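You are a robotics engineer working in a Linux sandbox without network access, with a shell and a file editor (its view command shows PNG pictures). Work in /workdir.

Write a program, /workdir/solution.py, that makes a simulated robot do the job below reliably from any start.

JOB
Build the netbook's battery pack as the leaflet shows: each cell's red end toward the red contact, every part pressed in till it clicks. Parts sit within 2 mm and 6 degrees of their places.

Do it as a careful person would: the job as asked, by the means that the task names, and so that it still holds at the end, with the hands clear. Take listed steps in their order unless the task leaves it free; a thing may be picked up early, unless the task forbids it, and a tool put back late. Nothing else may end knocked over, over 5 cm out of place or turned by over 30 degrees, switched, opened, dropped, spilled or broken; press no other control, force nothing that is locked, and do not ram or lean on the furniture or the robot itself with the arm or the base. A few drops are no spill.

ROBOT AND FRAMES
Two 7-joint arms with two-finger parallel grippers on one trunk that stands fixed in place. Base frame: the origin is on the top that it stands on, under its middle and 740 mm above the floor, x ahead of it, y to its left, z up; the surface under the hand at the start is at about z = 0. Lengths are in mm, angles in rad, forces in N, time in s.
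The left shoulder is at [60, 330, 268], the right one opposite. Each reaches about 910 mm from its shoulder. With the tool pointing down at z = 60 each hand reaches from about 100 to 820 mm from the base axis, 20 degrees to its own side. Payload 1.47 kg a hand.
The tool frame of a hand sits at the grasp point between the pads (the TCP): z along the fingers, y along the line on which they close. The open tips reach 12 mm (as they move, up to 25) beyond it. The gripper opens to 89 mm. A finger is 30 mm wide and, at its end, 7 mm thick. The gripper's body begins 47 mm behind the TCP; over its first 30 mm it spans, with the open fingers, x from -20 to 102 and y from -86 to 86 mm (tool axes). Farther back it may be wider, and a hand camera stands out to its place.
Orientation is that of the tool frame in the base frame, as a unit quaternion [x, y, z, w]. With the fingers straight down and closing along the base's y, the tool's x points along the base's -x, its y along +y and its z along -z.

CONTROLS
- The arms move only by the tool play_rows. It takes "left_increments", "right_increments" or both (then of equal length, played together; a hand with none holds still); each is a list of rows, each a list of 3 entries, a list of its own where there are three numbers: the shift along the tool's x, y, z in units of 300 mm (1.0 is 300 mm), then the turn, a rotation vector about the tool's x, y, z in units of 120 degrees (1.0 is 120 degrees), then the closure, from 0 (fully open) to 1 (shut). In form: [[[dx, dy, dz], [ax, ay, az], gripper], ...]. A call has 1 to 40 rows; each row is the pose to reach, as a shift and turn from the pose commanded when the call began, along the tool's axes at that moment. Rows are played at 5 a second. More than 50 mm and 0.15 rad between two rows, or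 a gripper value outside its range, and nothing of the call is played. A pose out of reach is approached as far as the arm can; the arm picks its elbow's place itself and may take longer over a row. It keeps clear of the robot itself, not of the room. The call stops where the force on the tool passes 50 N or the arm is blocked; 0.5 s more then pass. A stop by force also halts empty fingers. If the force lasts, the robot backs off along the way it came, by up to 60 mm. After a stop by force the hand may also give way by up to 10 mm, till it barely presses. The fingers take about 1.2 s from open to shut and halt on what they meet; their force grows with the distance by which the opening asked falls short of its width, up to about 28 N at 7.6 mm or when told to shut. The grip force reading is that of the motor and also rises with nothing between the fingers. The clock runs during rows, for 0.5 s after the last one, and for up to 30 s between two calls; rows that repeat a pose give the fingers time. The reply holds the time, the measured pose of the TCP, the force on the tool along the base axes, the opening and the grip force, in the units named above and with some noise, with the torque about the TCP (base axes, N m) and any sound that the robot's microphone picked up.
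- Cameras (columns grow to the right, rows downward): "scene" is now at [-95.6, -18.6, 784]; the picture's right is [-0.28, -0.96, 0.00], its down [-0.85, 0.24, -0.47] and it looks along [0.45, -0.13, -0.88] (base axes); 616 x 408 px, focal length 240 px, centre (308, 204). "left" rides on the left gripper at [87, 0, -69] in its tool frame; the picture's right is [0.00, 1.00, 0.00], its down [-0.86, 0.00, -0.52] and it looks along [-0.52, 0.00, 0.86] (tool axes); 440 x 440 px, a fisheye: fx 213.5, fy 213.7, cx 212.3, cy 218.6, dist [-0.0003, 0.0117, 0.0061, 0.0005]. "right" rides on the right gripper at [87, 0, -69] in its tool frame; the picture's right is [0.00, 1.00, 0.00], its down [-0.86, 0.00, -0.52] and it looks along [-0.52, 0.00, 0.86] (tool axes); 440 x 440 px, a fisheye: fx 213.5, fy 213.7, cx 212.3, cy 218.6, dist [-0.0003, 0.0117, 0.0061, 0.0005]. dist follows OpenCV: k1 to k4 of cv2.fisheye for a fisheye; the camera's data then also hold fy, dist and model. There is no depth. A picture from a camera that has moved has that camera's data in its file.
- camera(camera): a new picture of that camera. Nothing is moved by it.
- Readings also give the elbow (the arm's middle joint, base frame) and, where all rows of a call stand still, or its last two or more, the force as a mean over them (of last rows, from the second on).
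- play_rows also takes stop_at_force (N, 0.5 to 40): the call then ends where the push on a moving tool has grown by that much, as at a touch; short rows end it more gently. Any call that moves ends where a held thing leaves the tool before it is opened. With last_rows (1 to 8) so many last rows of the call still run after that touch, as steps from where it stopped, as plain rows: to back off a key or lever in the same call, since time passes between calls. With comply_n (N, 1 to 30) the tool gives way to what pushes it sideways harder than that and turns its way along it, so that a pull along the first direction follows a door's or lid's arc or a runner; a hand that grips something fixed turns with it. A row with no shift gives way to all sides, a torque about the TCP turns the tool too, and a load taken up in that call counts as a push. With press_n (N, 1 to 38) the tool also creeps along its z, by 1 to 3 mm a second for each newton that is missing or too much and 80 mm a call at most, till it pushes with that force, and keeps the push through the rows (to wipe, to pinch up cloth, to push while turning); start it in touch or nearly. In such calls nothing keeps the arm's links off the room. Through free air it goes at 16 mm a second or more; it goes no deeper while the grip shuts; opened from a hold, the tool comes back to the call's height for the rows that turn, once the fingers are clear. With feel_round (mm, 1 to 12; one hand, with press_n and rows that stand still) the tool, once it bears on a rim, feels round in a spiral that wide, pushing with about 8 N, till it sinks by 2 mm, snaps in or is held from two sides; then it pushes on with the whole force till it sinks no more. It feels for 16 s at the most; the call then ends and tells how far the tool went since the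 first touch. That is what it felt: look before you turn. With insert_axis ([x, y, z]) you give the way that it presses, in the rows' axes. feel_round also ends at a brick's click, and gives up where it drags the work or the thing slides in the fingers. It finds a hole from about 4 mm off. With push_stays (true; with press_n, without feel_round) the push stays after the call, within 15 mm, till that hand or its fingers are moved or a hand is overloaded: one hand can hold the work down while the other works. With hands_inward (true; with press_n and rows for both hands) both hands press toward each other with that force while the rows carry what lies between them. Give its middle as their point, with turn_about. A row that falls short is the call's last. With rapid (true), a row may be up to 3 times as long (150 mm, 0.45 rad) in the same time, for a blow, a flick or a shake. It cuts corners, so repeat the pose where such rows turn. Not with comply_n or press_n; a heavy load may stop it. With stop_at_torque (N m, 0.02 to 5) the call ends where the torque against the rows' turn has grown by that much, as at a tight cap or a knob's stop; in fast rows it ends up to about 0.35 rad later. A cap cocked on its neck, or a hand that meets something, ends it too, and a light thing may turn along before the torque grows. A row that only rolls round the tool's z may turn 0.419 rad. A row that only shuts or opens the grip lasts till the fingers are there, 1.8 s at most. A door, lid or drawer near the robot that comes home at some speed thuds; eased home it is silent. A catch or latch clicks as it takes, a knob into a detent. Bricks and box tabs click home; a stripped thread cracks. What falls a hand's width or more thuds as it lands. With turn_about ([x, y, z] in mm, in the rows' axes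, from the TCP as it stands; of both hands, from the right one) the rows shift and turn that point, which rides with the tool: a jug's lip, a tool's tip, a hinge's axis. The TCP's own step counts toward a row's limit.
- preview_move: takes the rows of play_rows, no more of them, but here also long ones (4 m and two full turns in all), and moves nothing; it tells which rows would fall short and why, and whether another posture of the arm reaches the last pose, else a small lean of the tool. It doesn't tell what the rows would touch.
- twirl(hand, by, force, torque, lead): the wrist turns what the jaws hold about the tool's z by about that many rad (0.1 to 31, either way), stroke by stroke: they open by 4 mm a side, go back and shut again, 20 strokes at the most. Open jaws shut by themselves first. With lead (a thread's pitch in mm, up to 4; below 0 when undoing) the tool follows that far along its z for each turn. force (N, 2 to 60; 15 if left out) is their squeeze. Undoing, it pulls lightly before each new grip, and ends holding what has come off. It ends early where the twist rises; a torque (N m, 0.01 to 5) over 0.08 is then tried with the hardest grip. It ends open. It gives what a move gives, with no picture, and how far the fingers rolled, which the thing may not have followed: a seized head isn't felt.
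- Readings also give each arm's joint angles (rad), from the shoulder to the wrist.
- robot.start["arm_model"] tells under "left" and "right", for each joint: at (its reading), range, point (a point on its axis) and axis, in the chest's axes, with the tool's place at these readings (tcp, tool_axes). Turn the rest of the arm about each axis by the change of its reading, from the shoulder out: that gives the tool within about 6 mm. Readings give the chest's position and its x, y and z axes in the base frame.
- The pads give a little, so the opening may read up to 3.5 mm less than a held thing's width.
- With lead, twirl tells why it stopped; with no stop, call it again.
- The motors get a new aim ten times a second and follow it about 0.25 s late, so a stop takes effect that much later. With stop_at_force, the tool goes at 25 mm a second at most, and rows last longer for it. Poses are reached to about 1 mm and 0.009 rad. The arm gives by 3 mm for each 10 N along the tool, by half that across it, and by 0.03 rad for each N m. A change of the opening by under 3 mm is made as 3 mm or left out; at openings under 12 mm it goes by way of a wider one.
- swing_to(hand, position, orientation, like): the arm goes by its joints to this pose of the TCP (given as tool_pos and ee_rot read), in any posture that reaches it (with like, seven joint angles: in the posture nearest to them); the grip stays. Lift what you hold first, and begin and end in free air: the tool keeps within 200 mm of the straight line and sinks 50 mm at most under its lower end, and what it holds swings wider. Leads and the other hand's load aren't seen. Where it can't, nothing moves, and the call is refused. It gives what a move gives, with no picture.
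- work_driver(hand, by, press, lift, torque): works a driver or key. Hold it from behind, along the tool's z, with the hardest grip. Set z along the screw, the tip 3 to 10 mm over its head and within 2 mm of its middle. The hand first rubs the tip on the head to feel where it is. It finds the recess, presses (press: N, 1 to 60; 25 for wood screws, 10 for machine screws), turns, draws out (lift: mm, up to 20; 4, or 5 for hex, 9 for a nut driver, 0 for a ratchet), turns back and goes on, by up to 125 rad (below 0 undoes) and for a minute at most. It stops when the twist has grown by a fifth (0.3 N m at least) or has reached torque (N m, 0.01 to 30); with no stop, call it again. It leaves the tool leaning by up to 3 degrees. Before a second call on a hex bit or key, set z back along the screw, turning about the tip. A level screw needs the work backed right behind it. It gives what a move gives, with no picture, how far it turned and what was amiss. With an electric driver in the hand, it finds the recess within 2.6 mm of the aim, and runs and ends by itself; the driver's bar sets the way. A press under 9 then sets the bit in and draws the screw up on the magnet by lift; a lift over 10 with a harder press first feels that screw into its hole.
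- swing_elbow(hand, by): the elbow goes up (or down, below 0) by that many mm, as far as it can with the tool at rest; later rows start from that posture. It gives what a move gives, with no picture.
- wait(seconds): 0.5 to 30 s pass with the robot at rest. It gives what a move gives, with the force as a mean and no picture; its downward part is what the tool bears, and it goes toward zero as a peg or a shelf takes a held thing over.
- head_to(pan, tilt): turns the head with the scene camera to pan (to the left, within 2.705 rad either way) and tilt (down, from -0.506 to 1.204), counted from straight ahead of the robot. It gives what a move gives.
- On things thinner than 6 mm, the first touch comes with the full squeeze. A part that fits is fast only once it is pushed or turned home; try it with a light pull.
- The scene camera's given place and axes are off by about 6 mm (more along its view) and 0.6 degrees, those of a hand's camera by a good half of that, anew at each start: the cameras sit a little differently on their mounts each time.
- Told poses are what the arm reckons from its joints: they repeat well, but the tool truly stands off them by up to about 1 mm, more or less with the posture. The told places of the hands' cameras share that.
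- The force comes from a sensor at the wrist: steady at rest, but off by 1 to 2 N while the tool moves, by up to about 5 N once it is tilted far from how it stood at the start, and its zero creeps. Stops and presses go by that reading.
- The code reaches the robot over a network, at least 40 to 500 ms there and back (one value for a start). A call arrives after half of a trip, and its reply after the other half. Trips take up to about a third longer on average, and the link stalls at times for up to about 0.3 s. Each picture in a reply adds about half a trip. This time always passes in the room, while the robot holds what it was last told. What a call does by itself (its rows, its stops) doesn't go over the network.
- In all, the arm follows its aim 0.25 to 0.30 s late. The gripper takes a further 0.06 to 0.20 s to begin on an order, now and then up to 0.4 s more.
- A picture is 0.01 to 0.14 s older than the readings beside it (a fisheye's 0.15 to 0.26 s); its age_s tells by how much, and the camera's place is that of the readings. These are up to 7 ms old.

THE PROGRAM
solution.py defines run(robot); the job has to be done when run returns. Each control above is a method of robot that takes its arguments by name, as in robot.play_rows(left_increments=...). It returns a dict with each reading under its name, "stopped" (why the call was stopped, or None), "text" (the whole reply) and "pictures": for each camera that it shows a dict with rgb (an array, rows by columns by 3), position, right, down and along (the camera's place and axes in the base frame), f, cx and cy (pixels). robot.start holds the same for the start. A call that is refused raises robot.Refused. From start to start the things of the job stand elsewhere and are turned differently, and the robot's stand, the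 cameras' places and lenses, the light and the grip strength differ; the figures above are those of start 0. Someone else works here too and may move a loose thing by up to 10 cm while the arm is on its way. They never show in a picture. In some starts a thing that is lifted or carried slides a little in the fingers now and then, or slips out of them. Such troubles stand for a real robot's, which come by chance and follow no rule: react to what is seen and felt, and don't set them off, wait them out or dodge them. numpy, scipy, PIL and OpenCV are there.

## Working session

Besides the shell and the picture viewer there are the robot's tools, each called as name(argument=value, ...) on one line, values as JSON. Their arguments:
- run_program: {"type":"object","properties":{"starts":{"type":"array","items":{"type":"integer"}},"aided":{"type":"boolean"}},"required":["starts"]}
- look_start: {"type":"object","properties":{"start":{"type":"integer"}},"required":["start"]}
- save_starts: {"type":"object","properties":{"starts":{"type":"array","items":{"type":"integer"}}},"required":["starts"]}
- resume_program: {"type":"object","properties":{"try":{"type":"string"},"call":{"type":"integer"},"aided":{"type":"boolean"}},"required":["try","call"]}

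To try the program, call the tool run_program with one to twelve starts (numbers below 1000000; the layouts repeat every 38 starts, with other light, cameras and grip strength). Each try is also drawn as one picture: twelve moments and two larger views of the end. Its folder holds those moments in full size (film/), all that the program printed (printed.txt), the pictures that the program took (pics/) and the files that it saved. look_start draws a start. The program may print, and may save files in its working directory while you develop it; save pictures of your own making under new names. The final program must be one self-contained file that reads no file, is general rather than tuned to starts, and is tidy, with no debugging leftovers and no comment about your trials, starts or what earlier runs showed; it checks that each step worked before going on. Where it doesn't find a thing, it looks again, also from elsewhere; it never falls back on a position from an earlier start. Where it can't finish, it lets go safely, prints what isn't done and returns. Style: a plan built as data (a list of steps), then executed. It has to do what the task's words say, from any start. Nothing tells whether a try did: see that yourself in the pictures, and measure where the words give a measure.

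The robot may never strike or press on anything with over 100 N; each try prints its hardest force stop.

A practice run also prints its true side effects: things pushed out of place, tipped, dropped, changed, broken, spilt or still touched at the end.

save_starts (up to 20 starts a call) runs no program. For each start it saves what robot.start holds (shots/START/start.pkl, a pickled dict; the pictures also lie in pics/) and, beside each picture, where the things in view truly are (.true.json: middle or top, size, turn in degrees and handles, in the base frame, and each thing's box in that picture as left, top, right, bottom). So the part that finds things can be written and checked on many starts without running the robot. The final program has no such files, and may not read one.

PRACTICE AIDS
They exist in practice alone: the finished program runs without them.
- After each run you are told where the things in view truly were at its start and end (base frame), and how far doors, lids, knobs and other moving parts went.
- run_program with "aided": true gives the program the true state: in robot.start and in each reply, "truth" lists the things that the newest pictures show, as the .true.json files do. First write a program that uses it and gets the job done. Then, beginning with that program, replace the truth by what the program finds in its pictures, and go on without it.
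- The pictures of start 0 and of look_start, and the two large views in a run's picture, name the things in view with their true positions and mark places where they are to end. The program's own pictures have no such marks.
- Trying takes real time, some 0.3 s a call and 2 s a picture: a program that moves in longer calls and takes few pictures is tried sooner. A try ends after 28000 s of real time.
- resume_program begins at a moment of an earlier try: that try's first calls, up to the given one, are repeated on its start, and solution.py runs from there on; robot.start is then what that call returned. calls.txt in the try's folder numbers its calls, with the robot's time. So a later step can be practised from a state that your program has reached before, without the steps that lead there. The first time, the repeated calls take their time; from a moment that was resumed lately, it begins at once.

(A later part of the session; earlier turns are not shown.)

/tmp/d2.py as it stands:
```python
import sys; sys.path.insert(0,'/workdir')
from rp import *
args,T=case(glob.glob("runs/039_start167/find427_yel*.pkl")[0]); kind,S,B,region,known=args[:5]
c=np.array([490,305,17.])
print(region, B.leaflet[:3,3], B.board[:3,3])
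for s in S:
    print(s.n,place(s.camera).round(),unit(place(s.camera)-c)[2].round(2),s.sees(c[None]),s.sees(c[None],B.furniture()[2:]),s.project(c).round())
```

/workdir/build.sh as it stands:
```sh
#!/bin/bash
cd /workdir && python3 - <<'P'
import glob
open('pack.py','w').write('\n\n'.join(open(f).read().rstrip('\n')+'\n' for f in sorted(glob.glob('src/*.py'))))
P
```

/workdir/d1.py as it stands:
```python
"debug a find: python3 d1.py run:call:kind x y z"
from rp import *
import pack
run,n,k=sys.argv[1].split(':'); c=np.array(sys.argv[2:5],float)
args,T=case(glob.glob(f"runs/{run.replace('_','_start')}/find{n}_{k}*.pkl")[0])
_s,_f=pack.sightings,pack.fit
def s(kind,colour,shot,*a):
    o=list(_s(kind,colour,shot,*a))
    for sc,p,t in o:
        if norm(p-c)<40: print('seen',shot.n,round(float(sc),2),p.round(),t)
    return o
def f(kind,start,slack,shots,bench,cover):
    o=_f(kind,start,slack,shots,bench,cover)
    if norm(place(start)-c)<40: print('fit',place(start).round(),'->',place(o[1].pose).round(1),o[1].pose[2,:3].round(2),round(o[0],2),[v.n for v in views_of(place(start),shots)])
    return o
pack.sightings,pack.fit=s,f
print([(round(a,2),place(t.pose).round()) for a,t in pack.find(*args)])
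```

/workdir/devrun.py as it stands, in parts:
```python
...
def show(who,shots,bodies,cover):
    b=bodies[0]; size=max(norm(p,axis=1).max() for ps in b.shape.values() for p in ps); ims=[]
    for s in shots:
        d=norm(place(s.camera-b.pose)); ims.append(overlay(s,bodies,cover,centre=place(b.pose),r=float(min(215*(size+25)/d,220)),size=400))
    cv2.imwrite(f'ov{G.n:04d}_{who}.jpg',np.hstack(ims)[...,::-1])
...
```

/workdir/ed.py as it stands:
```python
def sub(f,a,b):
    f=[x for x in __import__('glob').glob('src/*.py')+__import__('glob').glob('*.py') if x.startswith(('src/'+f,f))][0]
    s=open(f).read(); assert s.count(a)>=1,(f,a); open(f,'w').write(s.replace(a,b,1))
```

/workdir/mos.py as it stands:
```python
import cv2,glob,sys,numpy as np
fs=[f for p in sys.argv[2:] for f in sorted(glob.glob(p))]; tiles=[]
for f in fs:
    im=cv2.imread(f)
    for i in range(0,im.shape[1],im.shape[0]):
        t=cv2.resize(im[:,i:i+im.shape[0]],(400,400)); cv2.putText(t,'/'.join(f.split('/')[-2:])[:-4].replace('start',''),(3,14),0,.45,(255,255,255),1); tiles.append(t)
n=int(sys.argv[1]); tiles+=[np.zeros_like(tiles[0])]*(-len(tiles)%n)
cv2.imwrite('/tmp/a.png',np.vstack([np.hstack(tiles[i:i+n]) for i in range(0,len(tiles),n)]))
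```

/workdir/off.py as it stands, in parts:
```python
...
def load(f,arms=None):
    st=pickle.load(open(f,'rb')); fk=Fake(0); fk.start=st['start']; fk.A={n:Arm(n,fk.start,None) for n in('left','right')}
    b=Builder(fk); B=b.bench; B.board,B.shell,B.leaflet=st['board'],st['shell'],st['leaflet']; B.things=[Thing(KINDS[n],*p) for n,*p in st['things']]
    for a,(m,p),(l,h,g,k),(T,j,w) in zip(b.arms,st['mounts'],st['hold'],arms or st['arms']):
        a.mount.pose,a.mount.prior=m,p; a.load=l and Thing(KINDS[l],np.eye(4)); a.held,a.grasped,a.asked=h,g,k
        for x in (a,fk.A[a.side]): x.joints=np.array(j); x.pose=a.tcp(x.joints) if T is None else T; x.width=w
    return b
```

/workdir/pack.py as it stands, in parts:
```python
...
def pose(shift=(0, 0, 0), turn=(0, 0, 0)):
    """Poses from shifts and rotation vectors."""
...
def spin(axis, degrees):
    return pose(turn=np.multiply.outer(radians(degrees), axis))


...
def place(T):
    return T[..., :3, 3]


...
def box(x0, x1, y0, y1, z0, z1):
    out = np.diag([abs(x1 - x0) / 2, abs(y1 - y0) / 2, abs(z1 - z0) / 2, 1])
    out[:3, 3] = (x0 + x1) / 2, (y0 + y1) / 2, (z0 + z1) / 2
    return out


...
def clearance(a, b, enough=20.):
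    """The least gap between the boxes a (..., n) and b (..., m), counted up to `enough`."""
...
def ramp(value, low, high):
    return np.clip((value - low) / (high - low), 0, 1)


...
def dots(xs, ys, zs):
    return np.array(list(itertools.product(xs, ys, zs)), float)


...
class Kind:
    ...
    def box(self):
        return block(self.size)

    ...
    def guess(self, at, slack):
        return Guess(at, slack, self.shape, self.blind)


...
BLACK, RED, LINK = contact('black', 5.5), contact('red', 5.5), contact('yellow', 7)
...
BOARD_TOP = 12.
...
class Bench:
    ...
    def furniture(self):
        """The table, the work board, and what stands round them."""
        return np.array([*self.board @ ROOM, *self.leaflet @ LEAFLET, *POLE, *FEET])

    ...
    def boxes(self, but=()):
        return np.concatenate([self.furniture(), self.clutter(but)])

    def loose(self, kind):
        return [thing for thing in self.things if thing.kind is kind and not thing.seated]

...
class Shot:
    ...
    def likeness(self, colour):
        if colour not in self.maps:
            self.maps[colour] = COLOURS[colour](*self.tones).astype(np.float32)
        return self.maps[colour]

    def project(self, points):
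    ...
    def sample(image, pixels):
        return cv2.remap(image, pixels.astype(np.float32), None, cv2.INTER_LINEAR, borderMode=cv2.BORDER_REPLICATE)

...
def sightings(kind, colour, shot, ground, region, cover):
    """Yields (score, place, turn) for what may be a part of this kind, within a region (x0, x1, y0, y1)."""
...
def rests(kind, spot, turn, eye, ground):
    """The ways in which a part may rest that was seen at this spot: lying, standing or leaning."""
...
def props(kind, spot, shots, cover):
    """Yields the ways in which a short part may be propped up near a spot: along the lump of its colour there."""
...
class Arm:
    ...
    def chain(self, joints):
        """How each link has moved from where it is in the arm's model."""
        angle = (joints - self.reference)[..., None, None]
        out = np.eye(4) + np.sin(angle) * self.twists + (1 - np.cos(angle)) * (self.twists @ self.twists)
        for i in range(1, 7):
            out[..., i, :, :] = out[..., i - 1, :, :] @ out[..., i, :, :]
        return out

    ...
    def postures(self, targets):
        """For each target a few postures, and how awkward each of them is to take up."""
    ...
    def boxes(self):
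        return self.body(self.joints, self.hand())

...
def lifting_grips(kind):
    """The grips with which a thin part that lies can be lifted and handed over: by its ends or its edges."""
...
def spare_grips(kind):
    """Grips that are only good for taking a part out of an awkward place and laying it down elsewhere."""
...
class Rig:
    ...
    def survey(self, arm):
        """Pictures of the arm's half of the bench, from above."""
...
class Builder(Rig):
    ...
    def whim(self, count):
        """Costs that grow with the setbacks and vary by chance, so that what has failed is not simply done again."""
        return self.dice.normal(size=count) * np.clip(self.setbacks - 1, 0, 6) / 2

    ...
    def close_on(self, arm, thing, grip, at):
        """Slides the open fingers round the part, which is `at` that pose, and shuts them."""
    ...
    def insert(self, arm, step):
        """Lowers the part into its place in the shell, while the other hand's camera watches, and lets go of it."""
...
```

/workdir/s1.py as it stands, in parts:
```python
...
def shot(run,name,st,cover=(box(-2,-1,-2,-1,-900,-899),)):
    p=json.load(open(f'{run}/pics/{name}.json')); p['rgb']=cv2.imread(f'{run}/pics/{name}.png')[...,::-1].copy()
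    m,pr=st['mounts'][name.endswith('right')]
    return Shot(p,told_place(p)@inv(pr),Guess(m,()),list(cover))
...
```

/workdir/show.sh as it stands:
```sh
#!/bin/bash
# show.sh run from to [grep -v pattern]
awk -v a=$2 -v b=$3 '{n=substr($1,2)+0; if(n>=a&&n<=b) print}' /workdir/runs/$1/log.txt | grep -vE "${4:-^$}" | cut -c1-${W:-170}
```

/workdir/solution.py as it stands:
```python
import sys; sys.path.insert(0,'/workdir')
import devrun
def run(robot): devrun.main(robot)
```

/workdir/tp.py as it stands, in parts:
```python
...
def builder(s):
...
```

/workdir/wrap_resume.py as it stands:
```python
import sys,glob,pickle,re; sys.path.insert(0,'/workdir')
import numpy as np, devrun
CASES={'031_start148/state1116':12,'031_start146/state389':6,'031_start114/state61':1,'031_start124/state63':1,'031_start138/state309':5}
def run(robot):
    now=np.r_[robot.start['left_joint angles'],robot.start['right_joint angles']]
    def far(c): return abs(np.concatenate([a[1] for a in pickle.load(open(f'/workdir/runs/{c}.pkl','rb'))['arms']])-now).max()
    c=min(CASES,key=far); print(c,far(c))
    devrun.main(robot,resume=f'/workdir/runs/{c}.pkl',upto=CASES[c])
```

```bash
cd /workdir && export OMP_NUM_THREADS=1 OPENBLAS_NUM_THREADS=1; cat >> /tmp/d2.py <<'P'
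s=S[0]; line=dots(np.arange(476,505,1.5),[305],[17]); px=s.project(line)[None]
np.set_printoptions(linewidth=200,precision=2,suppress=True)
for t in s.tones: print(s.sample(np.float32(t),px)[0])
print(s.sample(s.likeness('yellow'),px)[0]); print(s.sample(s.rgb,px)[0][[3,4,5,9]])
print([(round(float(a),2),p.round(),t) for a,p,t in sightings(kind,'yellow',s,B.ground,region,B.furniture()[2:])])
print([(round(float(a),2),p.round(),t) for a,p,t in sightings(kind,'yellow',s,lambda p:12,region,B.furniture()[2:])])
P
python3 /tmp/d2.py | tail -n +10
```

```text
[-0.04 -0.03  0.01  0.12  0.18  0.2   0.18  0.1   0.02 -0.01 -0.01 -0.    0.01  0.08  0.17  0.2   0.17  0.1   0.04  0.02]
[0.12 0.12 0.12 0.1  0.07 0.07 0.06 0.04 0.01 0.   0.   0.   0.01 0.03 0.05 0.06 0.05 0.03 0.01 0.01]
[ 75.32  72.81  70.04  88.36 129.41 145.38 149.09 163.25 184.51 190.49 190.91 190.32 187.28 171.16 149.36 142.4  121.56  95.13  90.83  92.26]
[0.   0.   0.   0.05 0.26 0.4  0.25 0.   0.   0.   0.   0.   0.   0.   0.22 0.38 0.2  0.   0.   0.  ]
[[ 91.03 100.46  58.5 ]
 [158.39 150.72  85.7 ]
 [179.44 164.98  87.67]
 [186.59 189.26 190.96]]
[]
[(0.22, array([492., 306.,  17.]), np.int64(96))]
```

```bash
cd /workdir && n=$(grep -m1 "SETBACK" runs/039_start177/log.txt | cut -d' ' -f1 | tr -d '#'); W=200 ./show.sh 039_start177 $((n-8)) $((n+12)) | head -30; grep -E "find yellow" runs/039_start177/log.txt | tail -3 | cut -c1-160
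```

```text
#402 707s    swing l [335.0, 265.0, 78.0] q[0.2, -0.4, 0.0, 2.9, -0.0, 0.6, 0.4] dq0.01 w50.8 
#404 708s   pick sup [0.78, 0.67, 0.72] moved [-0.1, 0.9, -0.5, -0.3, 0.0, -0.0] err[-0.2, -0.5, 0.7] true yaw-165.0 tilt90 lens[-0.2, 0.3, 0.1, -0.0, -0.0, -0.0] lens[-0.7, 0.2, 0.1, -0.0, -0.1, 0.0]
#404 708s close_on left w41.0 gap5 cost4.0 tool [0.0, 23.0, 9.0] x[0.0, 0.0, 1.0] z[0.0, -1.0, 0.0]
#405 710s    rows l n1 d[-0.6, 0.0, 23.9] a[-0.1, 0.3, 0.1] feel 6 -> [334.0, 265.4, 54.2] F[0.5, 0.6, 0.2] w50.8 
#406 712s    rows l n4 d[0.3, 0.1, 15.4] a[-0.1, 0.3, 0.1] feel 4 -> [334.6, 265.3, 38.8] F[0.4, 0.5, 0.1] w50.8 
#407 713s    rows l n1 d[-0.0, 0.0, 0.0] a[0.0, -0.0, 0.0] feel None -> [334.5, 265.3, 38.8] F[0.2, 0.4, 0.4] w40.3 
#408 715s    rows l n6 d[0.7, -0.0, -45.0] a[0.0, -0.0, 0.0] feel None -> [334.2, 265.5, 83.7] F[0.5, 0.5, 0.0] w40.3 
#408 715s ===== right link cpu 253
#408 715s hand_over left 
#409 716s    rows r n1 d[0.0, -0.0, 0.0] a[-0.0, -0.0, 0.0] feel None -> [323.7, -330.0, 423.9] F[0.2, -0.2, 0.1] w34.5 
#409 716s present left 
#410 719s    swing l [272.0, -180.0, 103.0] q[0.7, 0.3, 0.6, 2.2, -1.7, 0.7, 2.1] dq0.66 w0.0 stopped (left hand): the held thing left the tool; the commanded pose is now the measured one
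#410 719s SETBACK present the yellow contact slipped out of the left hand
#410 719s SETBACK hand_over the yellow contact slipped out of the left hand
#410 719s back_off 
#410 719s ===== right link cpu 254
#410 719s locate left 
#411 722s    swing l [380.0, 56.0, 89.0] q[0.7, 0.1, 0.0, 2.4, 0.0, 0.7, 0.7] dq0.04 w0.0 
#414 728s    swing l [330.0, -1.0, 72.0] q[0.9, 0.1, 0.0, 2.4, 0.0, 0.6, 2.5] dq0.04 w0.0 
#416 729s   find yellow contact 0.50 [449.7, 39.6, 3.4] x[-0.0, 1.0, 0.0] z[1.0, 0.0, 0.01] err[-0.3, -0.4, 0.4] true yaw180.0 tilt90 7s
#417 739s    swing l [389.0, 12.0, 101.0] q[0.6, 0.2, 0.0, 2.2, 0.6, 0.9, 1.2] dq0.08 w0.0 
#420 743s    swing l [371.0, 50.0, 83.0] q[0.9, 0.3, 0.0, 2.1, -0.3, 1.2, 0.6] dq0.04 w0.0 
#422 744s   find yellow contact 0.50 [449.9, 39.5, 2.7] x[0.0, 1.0, -0.0] z[1.0, -0.0, 0.0] err[-0.1, -0.5, -0.3] true yaw180.0 tilt90 7s
#422 744s nudge left 
#422 744s SETBACK nudge the fingers cannot get at the yellow contact
#422 744s back_off 
#838 1706s   find yellow contact 0.51 [450.1, 40.1, 2.5] x[-0.0, 1.0, -0.0] z[1.0, 0.0, 0.0] err[0.1, 0.1, -0.5] true yaw180.0 tilt90 12s
#845 1745s   find yellow contact 0.59 [450.2, 40.4, 2.7] x[-0.0, 1.0, 0.0] z[1.0, 0.0, 0.0] err[0.2, 0.4, -0.3] true yaw180.0 tilt90 7s
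#855 1769s   find yellow contact 0.54 [449.9, 39.8, 4.4] x[-0.0, 1.0, 0.02] z[-0.99, 0.0, -0.16] err[-0.1, -0.2, 1.4] true yaw180.0 tilt90 8s
```

```bash
cd /workdir && export OMP_NUM_THREADS=1 OPENBLAS_NUM_THREADS=1; cat off.py; ls runs/039_start177/state4[2-4]*; cat > /tmp/d3.py <<'P'
import sys; sys.path.insert(0,'/workdir')
from off import *
b=load('runs/039_start177/state422.pkl'); B=b.bench; t=B.loose(LINK)[0]; print(place(t.pose),place(B.leaflet),place(B.board))
O=[g for g in spare_grips(LINK)+lifting_grips(LINK) if (t.pose@g.tool)[2,2]<-0.7]
H=t.pose@np.array([g.boxes() for g in O]); A=B.boxes([t])
u,l,o=clearance(H,A[:2],4),clearance(H,A[5:7],4),clearance(H,np.r_[A[2:5],A[7:]],4)
for i in np.argsort(-np.minimum(np.minimum(u,l+4),o))[:8]: print(round(u[i],1),round(l[i],1),round(o[i],1),O[i].width,round(O[i].cost,1),(t.pose@O[i].tool)[:3,2].round(2))
P
python3 /tmp/d3.py
```

```text
"offline: builder on a kinematic robot from a saved state"
import pickle,numpy as np,time
from pack import *
from fake import Fake
np.set_printoptions(suppress=True,linewidth=200,precision=2)
KINDS={k.name:k for k in (LID,CELL,CONNECTOR,LINK,RED,BLACK,CIRCUIT)}
def load(f,arms=None):
    st=pickle.load(open(f,'rb')); fk=Fake(0); fk.start=st['start']; fk.A={n:Arm(n,fk.start,None) for n in('left','right')}
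    b=Builder(fk); B=b.bench; B.board,B.shell,B.leaflet=st['board'],st['shell'],st['leaflet']; B.things=[Thing(KINDS[n],*p) for n,*p in st['things']]
    for a,(m,p),(l,h,g,k),(T,j,w) in zip(b.arms,st['mounts'],st['hold'],arms or st['arms']):
        a.mount.pose,a.mount.prior=m,p; a.load=l and Thing(KINDS[l],np.eye(4)); a.held,a.grasped,a.asked=h,g,k
        for x in (a,fk.A[a.side]): x.joints=np.array(j); x.pose=a.tcp(x.joints) if T is None else T; x.width=w
    return b
runs/039_start177/state424.pkl
runs/039_start177/state434.pklTraceback (most recent call last):
  File "/tmp/d3.py", line 3, in <module>
    b=load('runs/039_start177/state422.pkl'); B=b.bench; t=B.loose(LINK)[0]; print(place(t.pose),place(B.leaflet),place(B.board))
  File "/workdir/off.py", line 8, in load
    st=pickle.load(open(f,'rb')); fk=Fake(0); fk.start=st['start']; fk.A={n:Arm(n,fk.start,None) for n in('left','right')}
                   ~~~~^^^^^^^^
FileNotFoundError: [Errno 2] No such file or directory: 'runs/039_start177/state422.pkl'
```

```bash
cd /workdir && export OMP_NUM_THREADS=1 OPENBLAS_NUM_THREADS=1; sed -i 's/state422/state424/' /tmp/d3.py; python3 /tmp/d3.py; ls runs/039_start177/ov04{16,22}*; python3 mos.py 4 "runs/039_start177/ov0422*"
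```

```text
[449.88  39.53   2.67] [463.82  74.89   0.  ] [290.17   4.95  -0.  ]
-0.4 -3.8 4.0 41.0 12.1 [ 0.71 -0.   -0.71]
-0.9 -5.3 4.0 41.0 5.6 [ 0.5  -0.   -0.87]
-0.9 -5.3 4.0 41.0 5.6 [ 0.5  -0.   -0.87]
-1.8 -4.4 4.0 41.0 11.3 [ 0.5  -0.   -0.87]
-1.8 -4.4 4.0 41.0 11.3 [ 0.5  -0.   -0.87]
-1.6 -6.0 4.0 41.0 5.7 [ 0.26 -0.   -0.97]
-1.9 -6.4 4.0 41.0 3.9 [ 0.26 -0.   -0.97]
-3.2 0.0 1.2 41.0 12.1 [ 0.71 -0.   -0.71]
runs/039_start177/ov0416_find.jpg
runs/039_start177/ov0422_find.jpg
```

View /tmp/a.png

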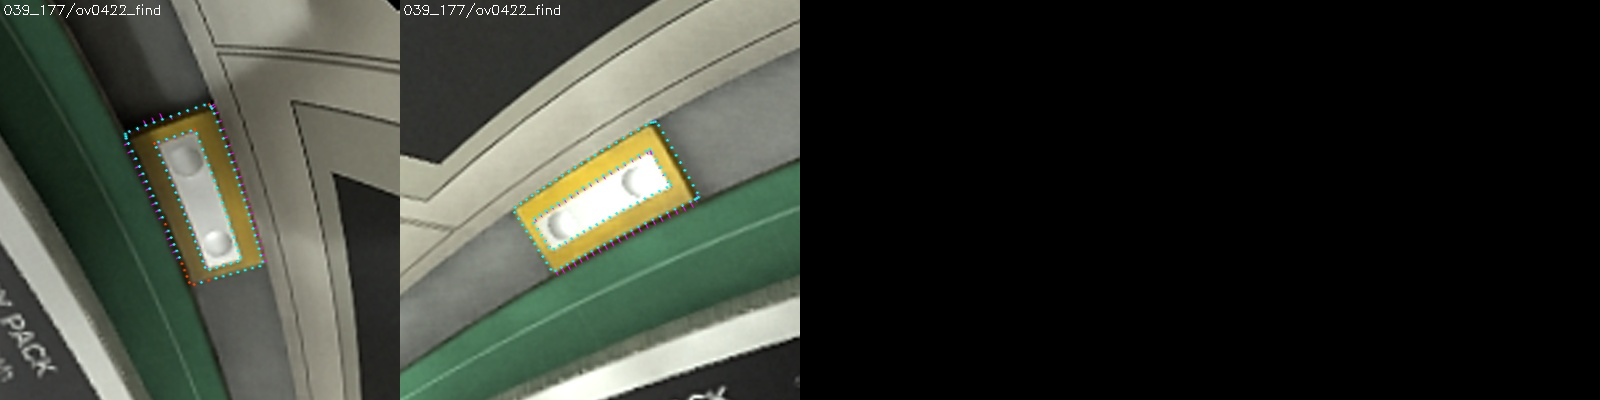

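```bash
cd /workdir && cat > sb.sh <<'E'
#!/bin/bash
# sb.sh run regex before after : context of the first matching setback
n=$(grep -E "SETBACK.*$2" runs/$1/log.txt | sed -n "${N:-1}p" | cut -d' ' -f1 | tr -d '#'); ./show.sh $1 $((n-$3)) $((n+$4)) "${5:-^$}" | sed -E 's/ lens\[.*//; s/; the commanded.*//'
E
chmod +x sb.sh; W=160 ./sb.sh 039_start172 "cannot get" 3 8 "back_off|cpu"; echo; W=160 ./sb.sh 039_start171 "met some" 4 0; grep -A1 -h "present" runs/039_*/log.txt | grep -oE "swing . \[[^]]*\]" | awk '{gsub(/[\[\],]/,""); printf "%s%d,%d ", $2,$3,$4}'
```

```text
#333 585s    rows l n1 d[-0.0, 0.0, 0.0] a[0.0, 0.0, -0.0] feel None -> [237.0, -5.4, 37.5] F[0.4, 0.0, 0.1] w40.3 
#334 586s    rows l n6 d[0.5, -0.0, -45.0] a[0.0, 0.0, -0.0] feel None -> [236.7, -5.2, 82.6] F[0.3, 0.0, -0.2] w40.3 
#334 586s hand_over left 
#335 588s    rows r n1 d[0.0, -0.0, 0.0] a[0.0, -0.0, 0.0] feel None -> [323.5, -330.1, 423.3] F[-0.1, 0.3, 0.1] w34.9 
#335 588s present left 
#336 592s    swing l [400.0, 75.0, 91.0] q[0.4, 0.1, 0.0, 2.6, 1.4, 0.7, -2.4] dq0.24 w40.3 
#336 592s SETBACK hand_over the right hand cannot get there
#336 592s hand_over left 
#337 597s    rows r n1 d[-0.0, -0.0, 0.0] a[0.0, -0.0, 0.0] feel None -> [323.5, -330.1, 423.3] F[-0.1, 0.2, 0.1] w34.9 
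#337 597s present left 
#338 599s    swing l [400.0, 75.0, 91.0] q[0.4, 0.1, 0.0, 2.6, 1.4, 0.7, -2.4] dq0.24 w40.3 
#338 599s SETBACK hand_over the right hand cannot get there
#339 608s    swing l [324.0, 330.0, 423.0] q[0.0, -0.6, 0.0, 2.0, 0.0, 1.8, 0.0] dq0.01 w40.3 
#339 608s hand_over left 
#340 609s    rows r n1 d[-0.0, -0.0, 0.0] a[0.0, -0.0, 0.0] feel None -> [323.5, -330.1, 423.3] F[-0.1, 0.2, -0.1] w34.9 
#340 609s present left 
#341 614s    swing l [400.0, 75.0, 91.0] q[0.4, 0.1, 0.0, 2.6, 1.4, 0.7, -2.4] dq0.04 w40.3 
#341 614s SETBACK hand_over the right hand cannot get there
#342 622s    swing l [324.0, 330.0, 423.0] q[0.0, -0.6, 0.0, 2.0, 0.0, 1.8, 0.0] dq0.00 w40.3 
#342 622s lay_down left 
#343 626s    swing l [225.0, -9.0, 82.0] q[1.1, -0.0, 0.0, 2.6, -0.0, 0.6, 1.9] dq0.07 w40.3 
#344 628s    rows l n10 d[0.2, 0.3, 47.0] a[-0.0, 0.1, -0.2] feel 3 -> [226.2, -9.4, 37.6] F[0.2, 0.2, 0.6] w40.3 stopped in row 10 (left hand): the force on th

#178 320s   pick sup [0.69, 0.45, 0.59] moved [0.0, 0.1, -0.2, -0.3, -0.1, -0.2] err[-0.4, 0.1, 0.1] true yaw161.0 tilt90
#178 320s close_on left w41.0 gap5 cost6.3 tool [0.0, 24.2, 0.0] x[0.0, 0.0, 1.0] z[0.0, -1.0, 0.0]
#179 322s    rows l n2 d[-0.9, -0.5, 26.6] a[-0.1, 0.2, 0.2] feel 6 -> [383.3, 95.7, 52.1] F[0.1, 0.1, -0.3] w50.9 
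#180 324s    rows l n3 d[0.2, 0.4, 12.8] a[-0.1, 0.2, 0.2] feel 4 -> [383.8, 95.0, 44.7] F[-0.4, 0.9, 1.3] w50.9 stopped in row 3 (left hand): the force on the 
#181 325s    rows l n3 d[0.0, 0.0, -35.0] a[-0.0, -0.0, -0.0] feel None -> [382.2, 96.4, 79.4] F[0.0, 0.2, -0.4] w50.9 
#181 325s SETBACK close_on the fingers met something beside the black contact
#181 325s SETBACK pick the fingers met something beside the black contact
#181 325s back_off 
#181 325s ===== black contact cpu 167
#181 325s locate left 
l438,-109 l400,66 l390,179 l344,253 l400,66 l464,231 l273,-132 l344,203 r400,-15 l400,25 l400,24 l322,-181 l427,-21 l317,-228 l401,-26 l400,-25 l470,166 r319,145 l345,21 r147,9 l400,16 l235,-176 l400,17 l400,21 l439,286 l312,-135 l314,-126 l319,-135 l321,-135 l308,-135 l439,31 l400,20 r239,189 r240,189 r240,189 l400,21 l371,225 r313,235 l316,-135 l437,337 l400,75 l400,75 l400,75 l316,-135 r236,-1 l363,78 r328,45 l294,8 r331,45 l180,-32 l399,22 l168,-21 r260,95 l184,-40 l268,-95 l367,71 l322,156 l266,-177 r186,25 l265,-176 r350,-6 l272,-180 
```

```bash
cd /workdir && cp -r src src_v039 && cat > /tmp/e.py <<'P'
import sys; sys.path.insert(0,'/workdir')
from ed import sub
sub('30',"'yellow': lambda warm, green, light: ramp(warm, 0.14, 0.3)","'yellow': lambda warm, green, light: ramp(warm, 0.11, 0.23)")
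sub('30','''def rests(kind, spot, turn, eye, ground):
    """The ways in which a part may rest that was seen at this spot: lying, standing or leaning."""
    lying, height = spin(X, 90) if kind.thin else np.eye(4), min(kind.size)
    ways = [(lying, ground + height / 2, (5, 0.3, 5, 0.7, 10, 0.7) if kind.thin else (5, 5, 0.3, 0.7, 0.7, 10))]
''','''def rests(kind, spot, turn, eye, levels):
    """The ways in which a part may rest that was seen at this spot, with these levels round it: lying, standing or leaning."""
    lying, height, ground = spin(X, 90) if kind.thin else np.eye(4), min(kind.size), levels[0]
    ways = [(lying, level + height / 2, (5, 0.3, 5, 0.7, 10, 0.7) if kind.thin else (5, 5, 0.3, 0.7, 0.7, 10))
            for level in dict.fromkeys(levels.round(1))]
''')
sub('30',"""            tries.append(itertools.chain(rests(kind, spot, turn, place(shot.camera), ground(spot)),
                                         props(kind, spot, shots, cover)))""",
"""            levels = ground(spot + dots((0, 7, -7), (0, 7, -7), [0]))
            tries.append(itertools.chain(rests(kind, spot, turn, place(shot.camera), levels), props(kind, spot, shots, cover)))""")
sub('20',"box(-3, 3, -215, 215, 0, 285)","box(-0.5, 3, -215, 215, 0, 285)")
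sub('45','''def ways_to_pick(thing, bench):
    """The grips for which there is room where the thing is now, with their costs there."""''',
'''def ways_to_pick(thing, bench, give=1.):
    """The grips for which there is room where the thing is now, or at most `give` too little, with their costs there."""''')
sub('45',"costs = (5 - gap) / 3 + ramp(flank, 2, 0) +","costs = (5 - gap) / 3 + 2 * ramp(flank, 2, 0) +")
sub('45',"(beside > -1) & (under > -1)","(beside > -give) & (under > -(1 + give) / 2)")
sub('60',"""    def find_bench(self):""",'''    def ways(self, thing):
        """The ways to pick up a loose part; with more setbacks, tighter ones are tried."""
        return ways_to_pick(thing, self.bench, np.clip(self.setbacks / 2, 1, 4))

    def find_bench(self):''')
sub('60',"ways = ways_to_pick(thing, self.bench)\n","ways = self.ways(thing)\n")
sub('60',"min([way.cost for way in ways_to_pick(thing, bench)]","min([way.cost for way in self.ways(thing)]")
sub('60',"ways = ways_to_pick(thing, bench)\n","ways = self.ways(thing)\n")
sub('70',"not ways_to_pick(thing, bench)","not builder.ways(thing)")
sub('60',"""        self.close_on(arm, thing, grip, guess.pose)
""","""        rise = guess.pose[2, 3] - bench.ground(place(guess.pose)) - kind.size[1] / 2
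        lies_flat = kind.thin and abs(guess.pose[2, 1]) > 0.99 and 0 < rise < 2.5     # and cannot be as high as it seems
        self.close_on(arm, thing, grip, pose(-rise * lies_flat * Z) @ guess.pose)
""")
sub('60',"""                 + taker.postures(""","""                 + norm(place(parts - giver.pose), axis=1) / 120 + 2 * self.whim(len(parts))
                 + taker.postures(""")
sub('50','''    def survey(self, arm):
        """Pictures of the arm's half of the bench, from above."""''','''    def survey(self, arm, slant):
        """Pictures of the arm's half of the bench, from above or, by `slant`, somewhat from one side."""''')
sub('50',"""            patch = dots((x - 100, x, x + 100), arm.sign * y + np.array([-120, 0, 120]), [BOARD_TOP])
""","""            patch = dots((x - 100, x, x + 100), arm.sign * y + np.array([-120, 0, 120]), [BOARD_TOP]) + 15 * slant
""")
sub('50',"lambda way: 20 * (1 - way[:, 2]),","lambda way: way @ (3 * slant - 20 * Z),")
sub('60',"self.survey(arm) +","self.survey(arm, self.whim(3) * (1, 1, 0)) +")
sub('devrun',"'choose','whim')","'choose','whim','ways')")
sub('devrun',"    for sc,t in f: L(","    for sc,t in (f if len(shots)<5 or G.n<70 or count<2 else f[-1:]): L(")
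P
python3 /tmp/e.py && ./build.sh && export OMP_NUM_THREADS=1 OPENBLAS_NUM_THREADS=1 && python3 d1.py 039_167:427:yel 490 305 15 | head -8; cat l1.py | head -30; cat o7.py | head -30
```

```text
seen 404 0.22 [476. 304.  17.] 96
seen 404 0.37 [492. 306.   5.] 96
seen 404 0.21 [506. 306.   5.] 96
fit [492. 306.   2.] -> [492.  304.8   2.5] [-0.  1. -0.] 0.35 [404]
fit [491. 307.  14.] -> [491.  305.6  14.5] [-0.  1. -0.] 0.6 [404]
fit [477. 304.  14.] -> [477.  305.2  14.5] [-0.  1.  0.] 0.15 [404]
fit [476. 305.  22.] -> [483.1 306.3  21.5] [-0.    0.01  1.  ] 0.32 [404]
fit [507. 306.   2.] -> [506.6 304.9   2.5] [0. 1. 0.] 0.22 [404]
"replay all finds matching the globs, compare with the logged result; prints only changes / errors"
from rp import *
for f in sorted(x for g in sys.argv[1:] for x in glob.glob(g)):
    args,T=case(f); kind,S=args[:2]; n=re.findall(r'find(\d+)',f)[0]; t0=time.time(); F=find(*args)
    old=[(float(m[1]),norm(eval(m[2])) if m[2] else np.nan) for l in open(os.path.dirname(f)+'/log.txt') if l.startswith(f'#{n} ') and (m:=re.search(rf'find {kind.name} ([\d.]+) .*?(?:err(\[.*?\])|$)',l))]
    new=[(sc,norm(err(t,T))) for sc,t in F]
    if len(old)!=len(new) or any(e>2.5 or abs(s-o[0])>0.05 for (s,e),o in zip(new,old)) or 'ALL' in os.environ:
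        print(f[5:],f'{time.time()-t0:.0f}s','old',np.round(old,2).tolist(),'new',np.round(new,2).tolist(),flush=True)
"offline: the kinematics of the new skills"
from tp import *
import sys
s=int(sys.argv[1]); b=builder(s); B=b.bench
for a in b.arms[::-1]: b.park(a)
for t in B.things:
    if t.kind.thin:
        W=ways_to_pick(t,B); t0=time.time(); P=list(ways_to_push(t,B))
        print(t.kind.name,len(W),round(min([w.cost for w in W],default=0),1),'pushes',len(P),round(min([p[2] for p in P],default=0),1),f'{time.time()-t0:.1f}s')
for k in (BLACK,CIRCUIT,CONNECTOR,CELL,LID):
    seen={}
    for name,G in (('seat',seating_grips(k)),('lift',lifting_grips(k) if k.thin else []),('spare',spare_grips(k))):
        for g in G[::3]:
            R=resting_pose(k,g); tool=R@g.tool
            key=(name,round(abs(R[2,2]),1) if k.thin else 0,round(tool[2,2],1),round((R[2,3]+bottom(R@k.box)-R[2,3])/4)*4)
            seen[key]=seen.get(key,0)+1
    print(k.name,{a:n for a,n in sorted(seen.items())})
```

```bash
cd /workdir && export OMP_NUM_THREADS=1 OPENBLAS_NUM_THREADS=1 && (nohup python3 l1.py "runs/039_start1[67][1-6]/find*yel.pkl" "runs/031_*/find*yel.pkl" > /tmp/l1.txt 2>&1 &) ; sed -i "s/^CASES={/CASES={'039_start177\/state424':6,/" wrap_resume.py && cp wrap_resume.py solution.py
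```

```text
(no output)
```

resume_program(try="039_start177", call=424, aided=true)

```text
start 177: the program ran to its end; ended at 1849 s after 647 calls; force stops 0; side effects: none; picture: runs/040_start177/film.png
truly, at the start (base frame, mm): black contact middle [435.0, 197.0, 15.0], turned -12.0 degrees; link contact middle [365.0, 225.0, 25.0], turned -90.0 degrees; link contact middle [326.0, 264.0, 15.0], turned -165.0 degrees; red contact middle [279.0, 352.0, 15.0], turned -83.0 degrees; lithium cell middle [399.0, -154.0, 21.0], turned -179.0 degrees; lithium cell middle [414.0, -318.0, 21.0], turned -70.0 degrees; lithium cell middle [404.0, -212.0, 21.0], turned 48.0 degrees; lithium cell middle [315.0, -358.0, 21.0], turned 44.0 degrees; lithium cell middle [189.0, -215.0, 21.0], turned -33.0 degrees; lithium cell middle [227.0, -356.0, 21.0], turned 96.0 degrees; protection board middle [373.0, 367.0, 15.0], turned -1.0 degrees; blade connector middle [207.0, 179.0, 15.0], turned 149.0 degrees; battery lid middle [390.0, 5.0, 19.0], turned -90.0 degrees; battery leaflet middle [556.0, 74.0, 133.0], turned -90.0 degrees; battery shell middle [280.0, 5.0, 23.0], turned -90.0 degrees; green work board middle [290.0, 5.0, 10.0], turned -90.0 degrees
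truly, at the end (base frame, mm): black contact middle [285.0, 112.0, 24.0], turned 89.0 degrees; link contact middle [285.0, 41.0, 24.0], turned -90.0 degrees; link contact middle [450.0, 40.0, 3.0], turned 180.0 degrees; red contact middle [286.0, -102.0, 24.0], turned -89.0 degrees; lithium cell middle [399.0, -154.0, 21.0], turned -179.0 degrees; lithium cell middle [414.0, -318.0, 21.0], turned -70.0 degrees; lithium cell middle [404.0, -212.0, 21.0], turned 48.0 degrees; lithium cell middle [315.0, -358.0, 21.0], turned 44.0 degrees; lithium cell middle [189.0, -215.0, 21.0], turned -33.0 degrees; lithium cell middle [227.0, -356.0, 21.0], turned 96.0 degrees; protection board middle [258.0, 30.0, 24.0], turned -89.0 degrees; blade connector middle [258.0, -67.0, 24.0], turned 90.0 degrees; battery lid middle [390.0, 5.0, 19.0], turned -90.0 degrees
039_start177/state424 0.0
right link: the fingers cannot get at the yellow contact
right link: the fingers met something beside the yellow contact
right link: the fingers met something beside the yellow contact
right link: the fingers met something beside the yellow contact
right link: the fingers cannot get at the yellow contact
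right link: the fingers met something beside the yellow contact
right link: the fingers met something beside the yellow contact
right link: the yellow contact has been moved
right link: the fingers met something beside the yellow contact
right link: the fingers cannot get at the yellow contact
right link: the fingers met something beside the yellow contact
right link: the yellow contact has been moved
right link: the fingers met something beside the yellow contact
right link: the yellow contact has been moved
right link: the fingers cannot get at the yellow contact
right link: the yellow contact has been moved
right link: the yellow contact has been moved
right link: the fingers met something beside the yellow contact
right link: the yellow contact has been moved
right link: the fingers cannot get at the yellow contact
right link: the fingers met something beside the yellow contact
right link: the yellow contact has been moved
right link: the fingers met something beside the yellow contact
right link: the yellow contact has been moved
right link: the fingers cannot get at the yellow contact
right link: the fingers met something beside the yellow contact
right link: the yellow contact has been moved
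right link: the yellow contact has been moved
right link: the yellow contact has been moved
right link: the fingers cannot get at the yellow contact
not done: right link
```

```bash
cd /workdir; cat /tmp/l1.txt | cut -c1-150; grep -E "close_on l|close_on r|feel [46]" runs/040_start177/log.txt | head -21 | cut -c1-150; grep -B2 "SETBACK.*been moved" runs/040_start177/log.txt | grep "pick sup" | head -3 | cut -c1-120; ls runs/040_start177/ov*pick* | head -3
```

```text
031_start114/find48_yel.pkl 11s old [[0.75, 0.37], [0.6, 0.24]] new [[0.78, 0.38], [0.69, 0.27]]
031_start114/find566_yel.pkl 1s old [[0.63, 1.21]] new [[0.71, 1.35]]
031_start115/find48_yel.pkl 16s old [[0.59, 0.6], [0.48, 0.54]] new [[0.67, 0.52], [0.58, 0.54]]
031_start122/find48_yel.pkl 19s old [[0.59, 0.68], [0.51, 1.45]] new [[0.68, 0.76], [0.52, 1.49]]
031_start122/find494_yel.pkl 1s old [[0.72, 0.92]] new [[0.77, 0.97]]
031_start124/find350_yel.pkl 4s old [[0.36, 1.17]] new [[0.41, 1.16]]
031_start124/find414_yel.pkl 1s old [[0.67, 0.68]] new [[0.75, 0.71]]
031_start124/find48_yel.pkl 17s old [[0.57, 0.33], [0.34, 1.21]] new [[0.64, 0.49], [0.42, 1.15]]
031_start130/find48_yel.pkl 16s old [[0.51, 0.55], [0.34, 1.09]] new [[0.61, 0.59], [0.38, 1.08]]
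031_start132/find292_yel.pkl 5s old [[0.44, 0.42]] new [[0.49, 0.43]]
031_start132/find48_yel.pkl 16s old [[0.45, 1.8], [0.37, 1.1]] new [[0.48, 1.84], [0.43, 0.71]]
031_start138/find295_yel.pkl 1s old [[0.67, 1.27]] new [[0.76, 1.36]]
031_start138/find317_yel.pkl 5s old [[0.27, 6.48]] new [[0.26, 3.43]]
031_start138/find323_yel.pkl 5s old [[0.34, 5.72]] new [[0.36, 5.76]]
031_start138/find331_yel.pkl 4s old [[0.31, 2.95]] new [[0.3, 3.11]]
031_start138/find370_yel.pkl 14s old [[0.45, 1.36], [0.42, 1.49]] new [[0.55, 1.07], [0.5, 1.39]]
031_start138/find376_yel.pkl 1s old [[0.66, 1.14]] new [[0.78, 1.14]]
031_start138/find424_yel.pkl 4s old [[0.33, 0.67]] new [[0.39, 0.71]]
031_start138/find49_yel.pkl 15s old [[0.49, 0.98], [0.44, 1.69]] new [[0.6, 0.92], [0.51, 1.48]]
031_start146/find1000_yel.pkl 14s old [] new [[0.39, 1.0]]
031_start146/find1026_yel.pkl 14s old [] new [[0.38, 0.77]]
031_start146/find1052_yel.pkl 13s old [] new [[0.39, 1.06]]
031_start146/find1104_yel.pkl 18s old [] new [[0.39, 1.21]]
031_start146/find1130_yel.pkl 16s old [] new [[0.39, 1.29]]
031_start146/find1156_yel.pkl 15s old [] new [[0.36, 1.98]]
031_start146/find1182_yel.pkl 20s old [] new [[0.37, 0.86]]
031_start146/find1208_yel.pkl 16s old [] new [[0.38, 0.96]]
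031_start146/find1234_yel.pkl 16s old [] new [[0.39, 0.92]]
031_start146/find1260_yel.pkl 18s old [] new [[0.39, 1.29]]
031_start146/find1286_yel.pkl 18s old [] new [[0.37, 1.47]]
031_start146/find1312_yel.pkl 17s old [] new [[0.4, 1.04]]
031_start146/find395_yel.pkl 3s old [[0.26, 129.59]] new [[0.39, 1.25]]
031_start146/find401_yel.pkl 2s old [[0.26, 18.58]] new [[0.22, 19.82]]
031_start146/find407_yel.pkl 4s old [] new [[0.41, 1.67]]
031_start146/find435_yel.pkl 21s old [[0.69, 0.81]] new [[0.74, 0.81], [0.35, 2.14]]
031_start146/find48_yel.pkl 12s old [[0.69, 0.51], [0.6, 0.4]] new [[0.73, 0.53], [0.66, 0.31]]
031_start146/find558_yel.pkl 16s old [] new [[0.38, 0.86]]
031_start146/find584_yel.pkl 14s old [] new [[0.38, 0.96]]
031_start146/find610_yel.pkl 16s old [] new [[0.38, 0.86]]
031_start146/find636_yel.pkl 16s old [] new [[0.37, 1.18]]
031_start146/find662_yel.pkl 15s old [] new [[0.4, 0.84]]
031_start146/find688_yel.pkl 14s old [] new [[0.36, 1.71]]
031_start146/find714_yel.pkl 17s old [] new [[0.38, 1.22]]
031_start146/find766_yel.pkl 18s old [] new [[0.37, 0.87]]
031_start146/find818_yel.pkl 19s old [] new [[0.38, 0.95]]
031_start146/find844_yel.pkl 16s old [] new [[0.37, 0.78]]
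031_start146/find870_yel.pkl 15s old [] new [[0.37, 1.67]]
031_start146/find896_yel.pkl 15s old [] new [[0.37, 1.2]]
031_start146/find922_yel.pkl 19s old [] new [[0.39, 1.19]]
031_start146/find948_yel.pkl 21s old [] new [[0.39, 1.03]]
031_start146/find974_yel.pkl 20s old [] new [[0.38, 1.53]]
031_start148/find49_yel.pkl 29s old [[0.72, 0.77], [0.52, 0.17]] new [[0.78, 0.74], [0.6, 0.15]]
031_start149/find48_yel.pkl 23s old [[0.58, 0.3], [0.44, 0.9]] new [[0.68, 0.33], [0.48, 0.93]]
039_start161/find48_yel.pkl 11s old [[0.6, 0.67], [0.59, 0.73]] new [[0.65, 0.82], [0.65, 0.64]]
039_start163/find310_yel.pkl 1s old [[0.67, 0.68]] new [[0.73, 0.58]]
039_start163/find48_yel.pkl 28s old [[0.48, 0.22], [0.46, 1.13]] new [[0.58, 0.11], [0.56, 0.97]]
039_start166/find331_yel.pkl 1s old [[0.61, 0.58]] new [[0.66, 0.65]]
039_start166/find411_yel.pkl 2s old [[0.65, 1.0]] new [[0.7, 1.07]]
039_start166/find48_yel.pkl 11s old [[0.56, 0.45], [0.5, 0.95]] new [[0.65, 0.46], [0.61, 0.95]]
039_start171/find48_yel.pkl 9s old [[0.58, 0.32], [0.57, 1.39]] new [[0.71, 1.29], [0.7, 0.23]]
039_start172/find304_yel.pkl 1s old [[0.69, 1.77]] new [[0.76, 1.75]]
039_start172/find323_yel.pkl 1s old [[0.61, 0.87]] new [[0.72, 0.98]]
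039_start172/find353_yel.pkl 1s old [[0.71, 0.51]] new [[0.77, 0.46]]
039_start172/find436_yel.pkl 1s old [[0.58, 0.59]] new [[0.7, 0.71]]
039_start172/find48_yel.pkl 26s old [[0.51, 0.64], [0.38, 0.75]] new [[0.61, 0.7], [0.49, 0.61]]
039_start174/find392_yel.pkl 1s old [[0.66, 0.45]] new [[0.73, 0.47]]
039_start174/find412_yel.pkl 1s old [[0.66, 1.02]] new [[0.72, 1.0]]
039_start174/find49_yel.pkl 9s old [[0.65, 0.36], [0.5, 1.08]] new [[0.7, 0.31], [0.62, 0.98]]
039_start175/find48_yel.pkl 19s old [[0.73, 0.41], [0.41, 0.71]] new [[0.75, 0.37], [0.52, 0.6]]
#443 788s close_on left w41.0 gap1.5 cost18.5 tool [0.0, 25.5, -5.1] x[0.0, 0.71, 0.71] z[0.0, -0.71, 0.71]
#444 791s    rows l n2 d[-1.0, -0.2, 25.0] a[-0.3, 0.1, -0.2] feel 6 -> [432.4, 39.5, 39.7] F[0.7, 0.5, 0.6] w44.1 stopped in row 2 (left hand): the f
#445 792s    rows l n1 d[-0.0, -0.2, 0.8] a[0.2, 0.1, -0.2] feel 6 -> [432.9, 39.8, 39.6] F[0.7, 0.5, 2.7] w44.1 
#446 792s    rows l n1 d[-0.2, -0.1, 0.6] a[-0.0, -0.2, 0.0] feel 6 -> [433.1, 40.1, 39.6] F[0.7, 0.5, 2.9] w44.1 
#447 793s    rows l n4 d[-0.5, 0.2, 16.0] a[-0.2, -0.0, -0.0] feel 4 -> [432.7, 40.2, 39.7] F[0.7, 0.2, 1.0] w44.1 stopped in row 2 (left hand): the f
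#463 818s close_on right w41.0 gap5 cost17.7 tool [0.0, 25.5, -5.1] x[0.0, 0.71, 0.71] z[0.0, -0.71, 0.71]
#464 820s    rows r n2 d[-0.8, 0.5, 25.3] a[0.3, 0.1, -0.2] feel 6 -> [434.6, 40.0, 39.0] F[0.0, -0.5, 1.4] w50.5 
#465 822s    rows r n4 d[-0.4, -0.4, 15.1] a[-0.0, 0.2, 0.1] feel 4 -> [434.4, 39.9, 39.0] F[0.0, -1.1, 0.9] w50.5 stopped in row 2 (right hand): the 
#508 889s close_on right w41.0 gap3 cost18.2 tool [0.0, 25.5, -5.1] x[0.0, 0.71, 0.71] z[0.0, -0.71, 0.71]
#509 891s    rows r n2 d[-0.5, 0.1, 25.4] a[0.2, -0.1, -0.0] feel 6 -> [434.0, 41.1, 39.4] F[-0.5, -0.2, 1.4] w46.7 
#510 892s    rows r n1 d[-0.1, 0.4, 0.4] a[0.1, 0.0, -0.1] feel 6 -> [434.0, 40.7, 39.4] F[-1.2, 0.4, 2.5] w46.7 
#511 893s    rows r n1 d[-0.1, 0.2, 0.4] a[0.0, 0.0, -0.0] feel 6 -> [434.1, 39.9, 39.4] F[-1.1, 0.0, 1.9] w46.4 
#512 894s    rows r n4 d[-0.4, -0.3, 15.7] a[-0.1, 0.0, 0.1] feel 4 -> [434.5, 39.8, 39.1] F[1.2, -1.3, -0.3] w46.4 stopped in row 2 (right hand): the
#538 936s close_on left w41.0 gap3 cost17.7 tool [0.0, 25.0, -0.3] x[0.0, -0.26, -0.97] z[0.0, -0.97, 0.26]
#539 938s    rows l n2 d[0.2, -0.1, 25.5] a[0.0, -0.1, -0.3] feel 6 -> [445.6, 39.9, 41.5] F[0.6, 0.3, 0.1] w46.7 
#540 939s    rows l n3 d[-0.2, 0.2, 14.5] a[0.1, -0.1, 0.2] feel 4 -> [446.5, 39.4, 38.4] F[-0.2, 0.9, 2.0] w46.7 stopped in row 3 (left hand): the fo
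#558 975s close_on right w41.0 gap3 cost18.5 tool [0.0, 25.5, -5.1] x[0.0, 0.71, 0.71] z[0.0, -0.71, 0.71]
#559 977s    rows r n1 d[-0.8, 0.2, 25.0] a[0.3, 0.1, -0.1] feel 6 -> [433.9, 40.2, 39.5] F[-0.5, -0.5, 2.1] w46.7 
#560 978s    rows r n1 d[-0.1, 0.0, 0.5] a[0.0, 0.0, 0.1] feel 6 -> [433.9, 40.1, 39.5] F[-0.6, -0.2, 2.2] w46.4 
#561 979s    rows r n1 d[-0.1, -0.0, 0.5] a[0.0, 0.0, 0.1] feel 6 -> [433.9, 40.1, 39.5] F[-0.4, -0.1, 2.3] w46.4 
#562 980s    rows r n4 d[-0.2, -0.0, 16.0] a[0.0, 0.0, 0.2] feel 4 -> [434.0, 39.7, 39.5] F[-0.1, -1.1, 0.5] w46.7 stopped in row 2 (right hand): the 
#604 1049s   pick sup [0.71, 0.7, 0.02] moved [0.0, 0.3, 0.1, 0.0, 0.2, 0.0] err[0.0, 0.3, 0.3] true yaw180.0 tilt90 len
#693 1192s   pick sup [0.72, 0.7, 0.01] moved [-0.0, 0.3, 0.0, -0.0, 0.0, 0.1] err[0.2, 0.4, 0.4] true yaw180.0 tilt90 l
#728 1248s   pick sup [0.67, 0.66, 0.02] moved [-0.0, 1.0, 0.2, 0.0, 0.1, -0.1] err[0.0, -0.5, 1.2] true yaw180.0 tilt90
runs/040_start177/ov0443_pick.jpg
runs/040_start177/ov0463_pick.jpg
runs/040_start177/ov0508_pick.jpg
```

```bash
cd /workdir && python3 mos.py 6 runs/040_start177/ov0604_pick.jpg runs/040_start177/ov0443_pick.jpg; python3 -c "
import cv2; a=cv2.imread('/tmp/a.png'); cv2.imwrite('/tmp/a.png',cv2.resize(a,None,fx=.6,fy=.6))"; W=150 ./show.sh 040_start177 601 604 | cut -c1-120
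```

```text
#601 1047s    swing r [427.0, 40.0, 134.0] q[0.3, 0.2, 0.6, 2.2, -1.0, 0.6, -1.5] dq0.02 w50.5 
#602 1048s    swing r [427.0, 40.0, 64.0] q[0.3, 0.4, 0.6, 2.2, -1.3, 0.6, -1.2] dq0.02 w50.5 
#604 1049s   pick sup [0.71, 0.7, 0.02] moved [0.0, 0.3, 0.1, 0.0, 0.2, 0.0] err[0.0, 0.3, 0.3] true yaw180.0 tilt90 len
#604 1049s SETBACK pick the yellow contact has been moved
#604 1049s back_off 
```

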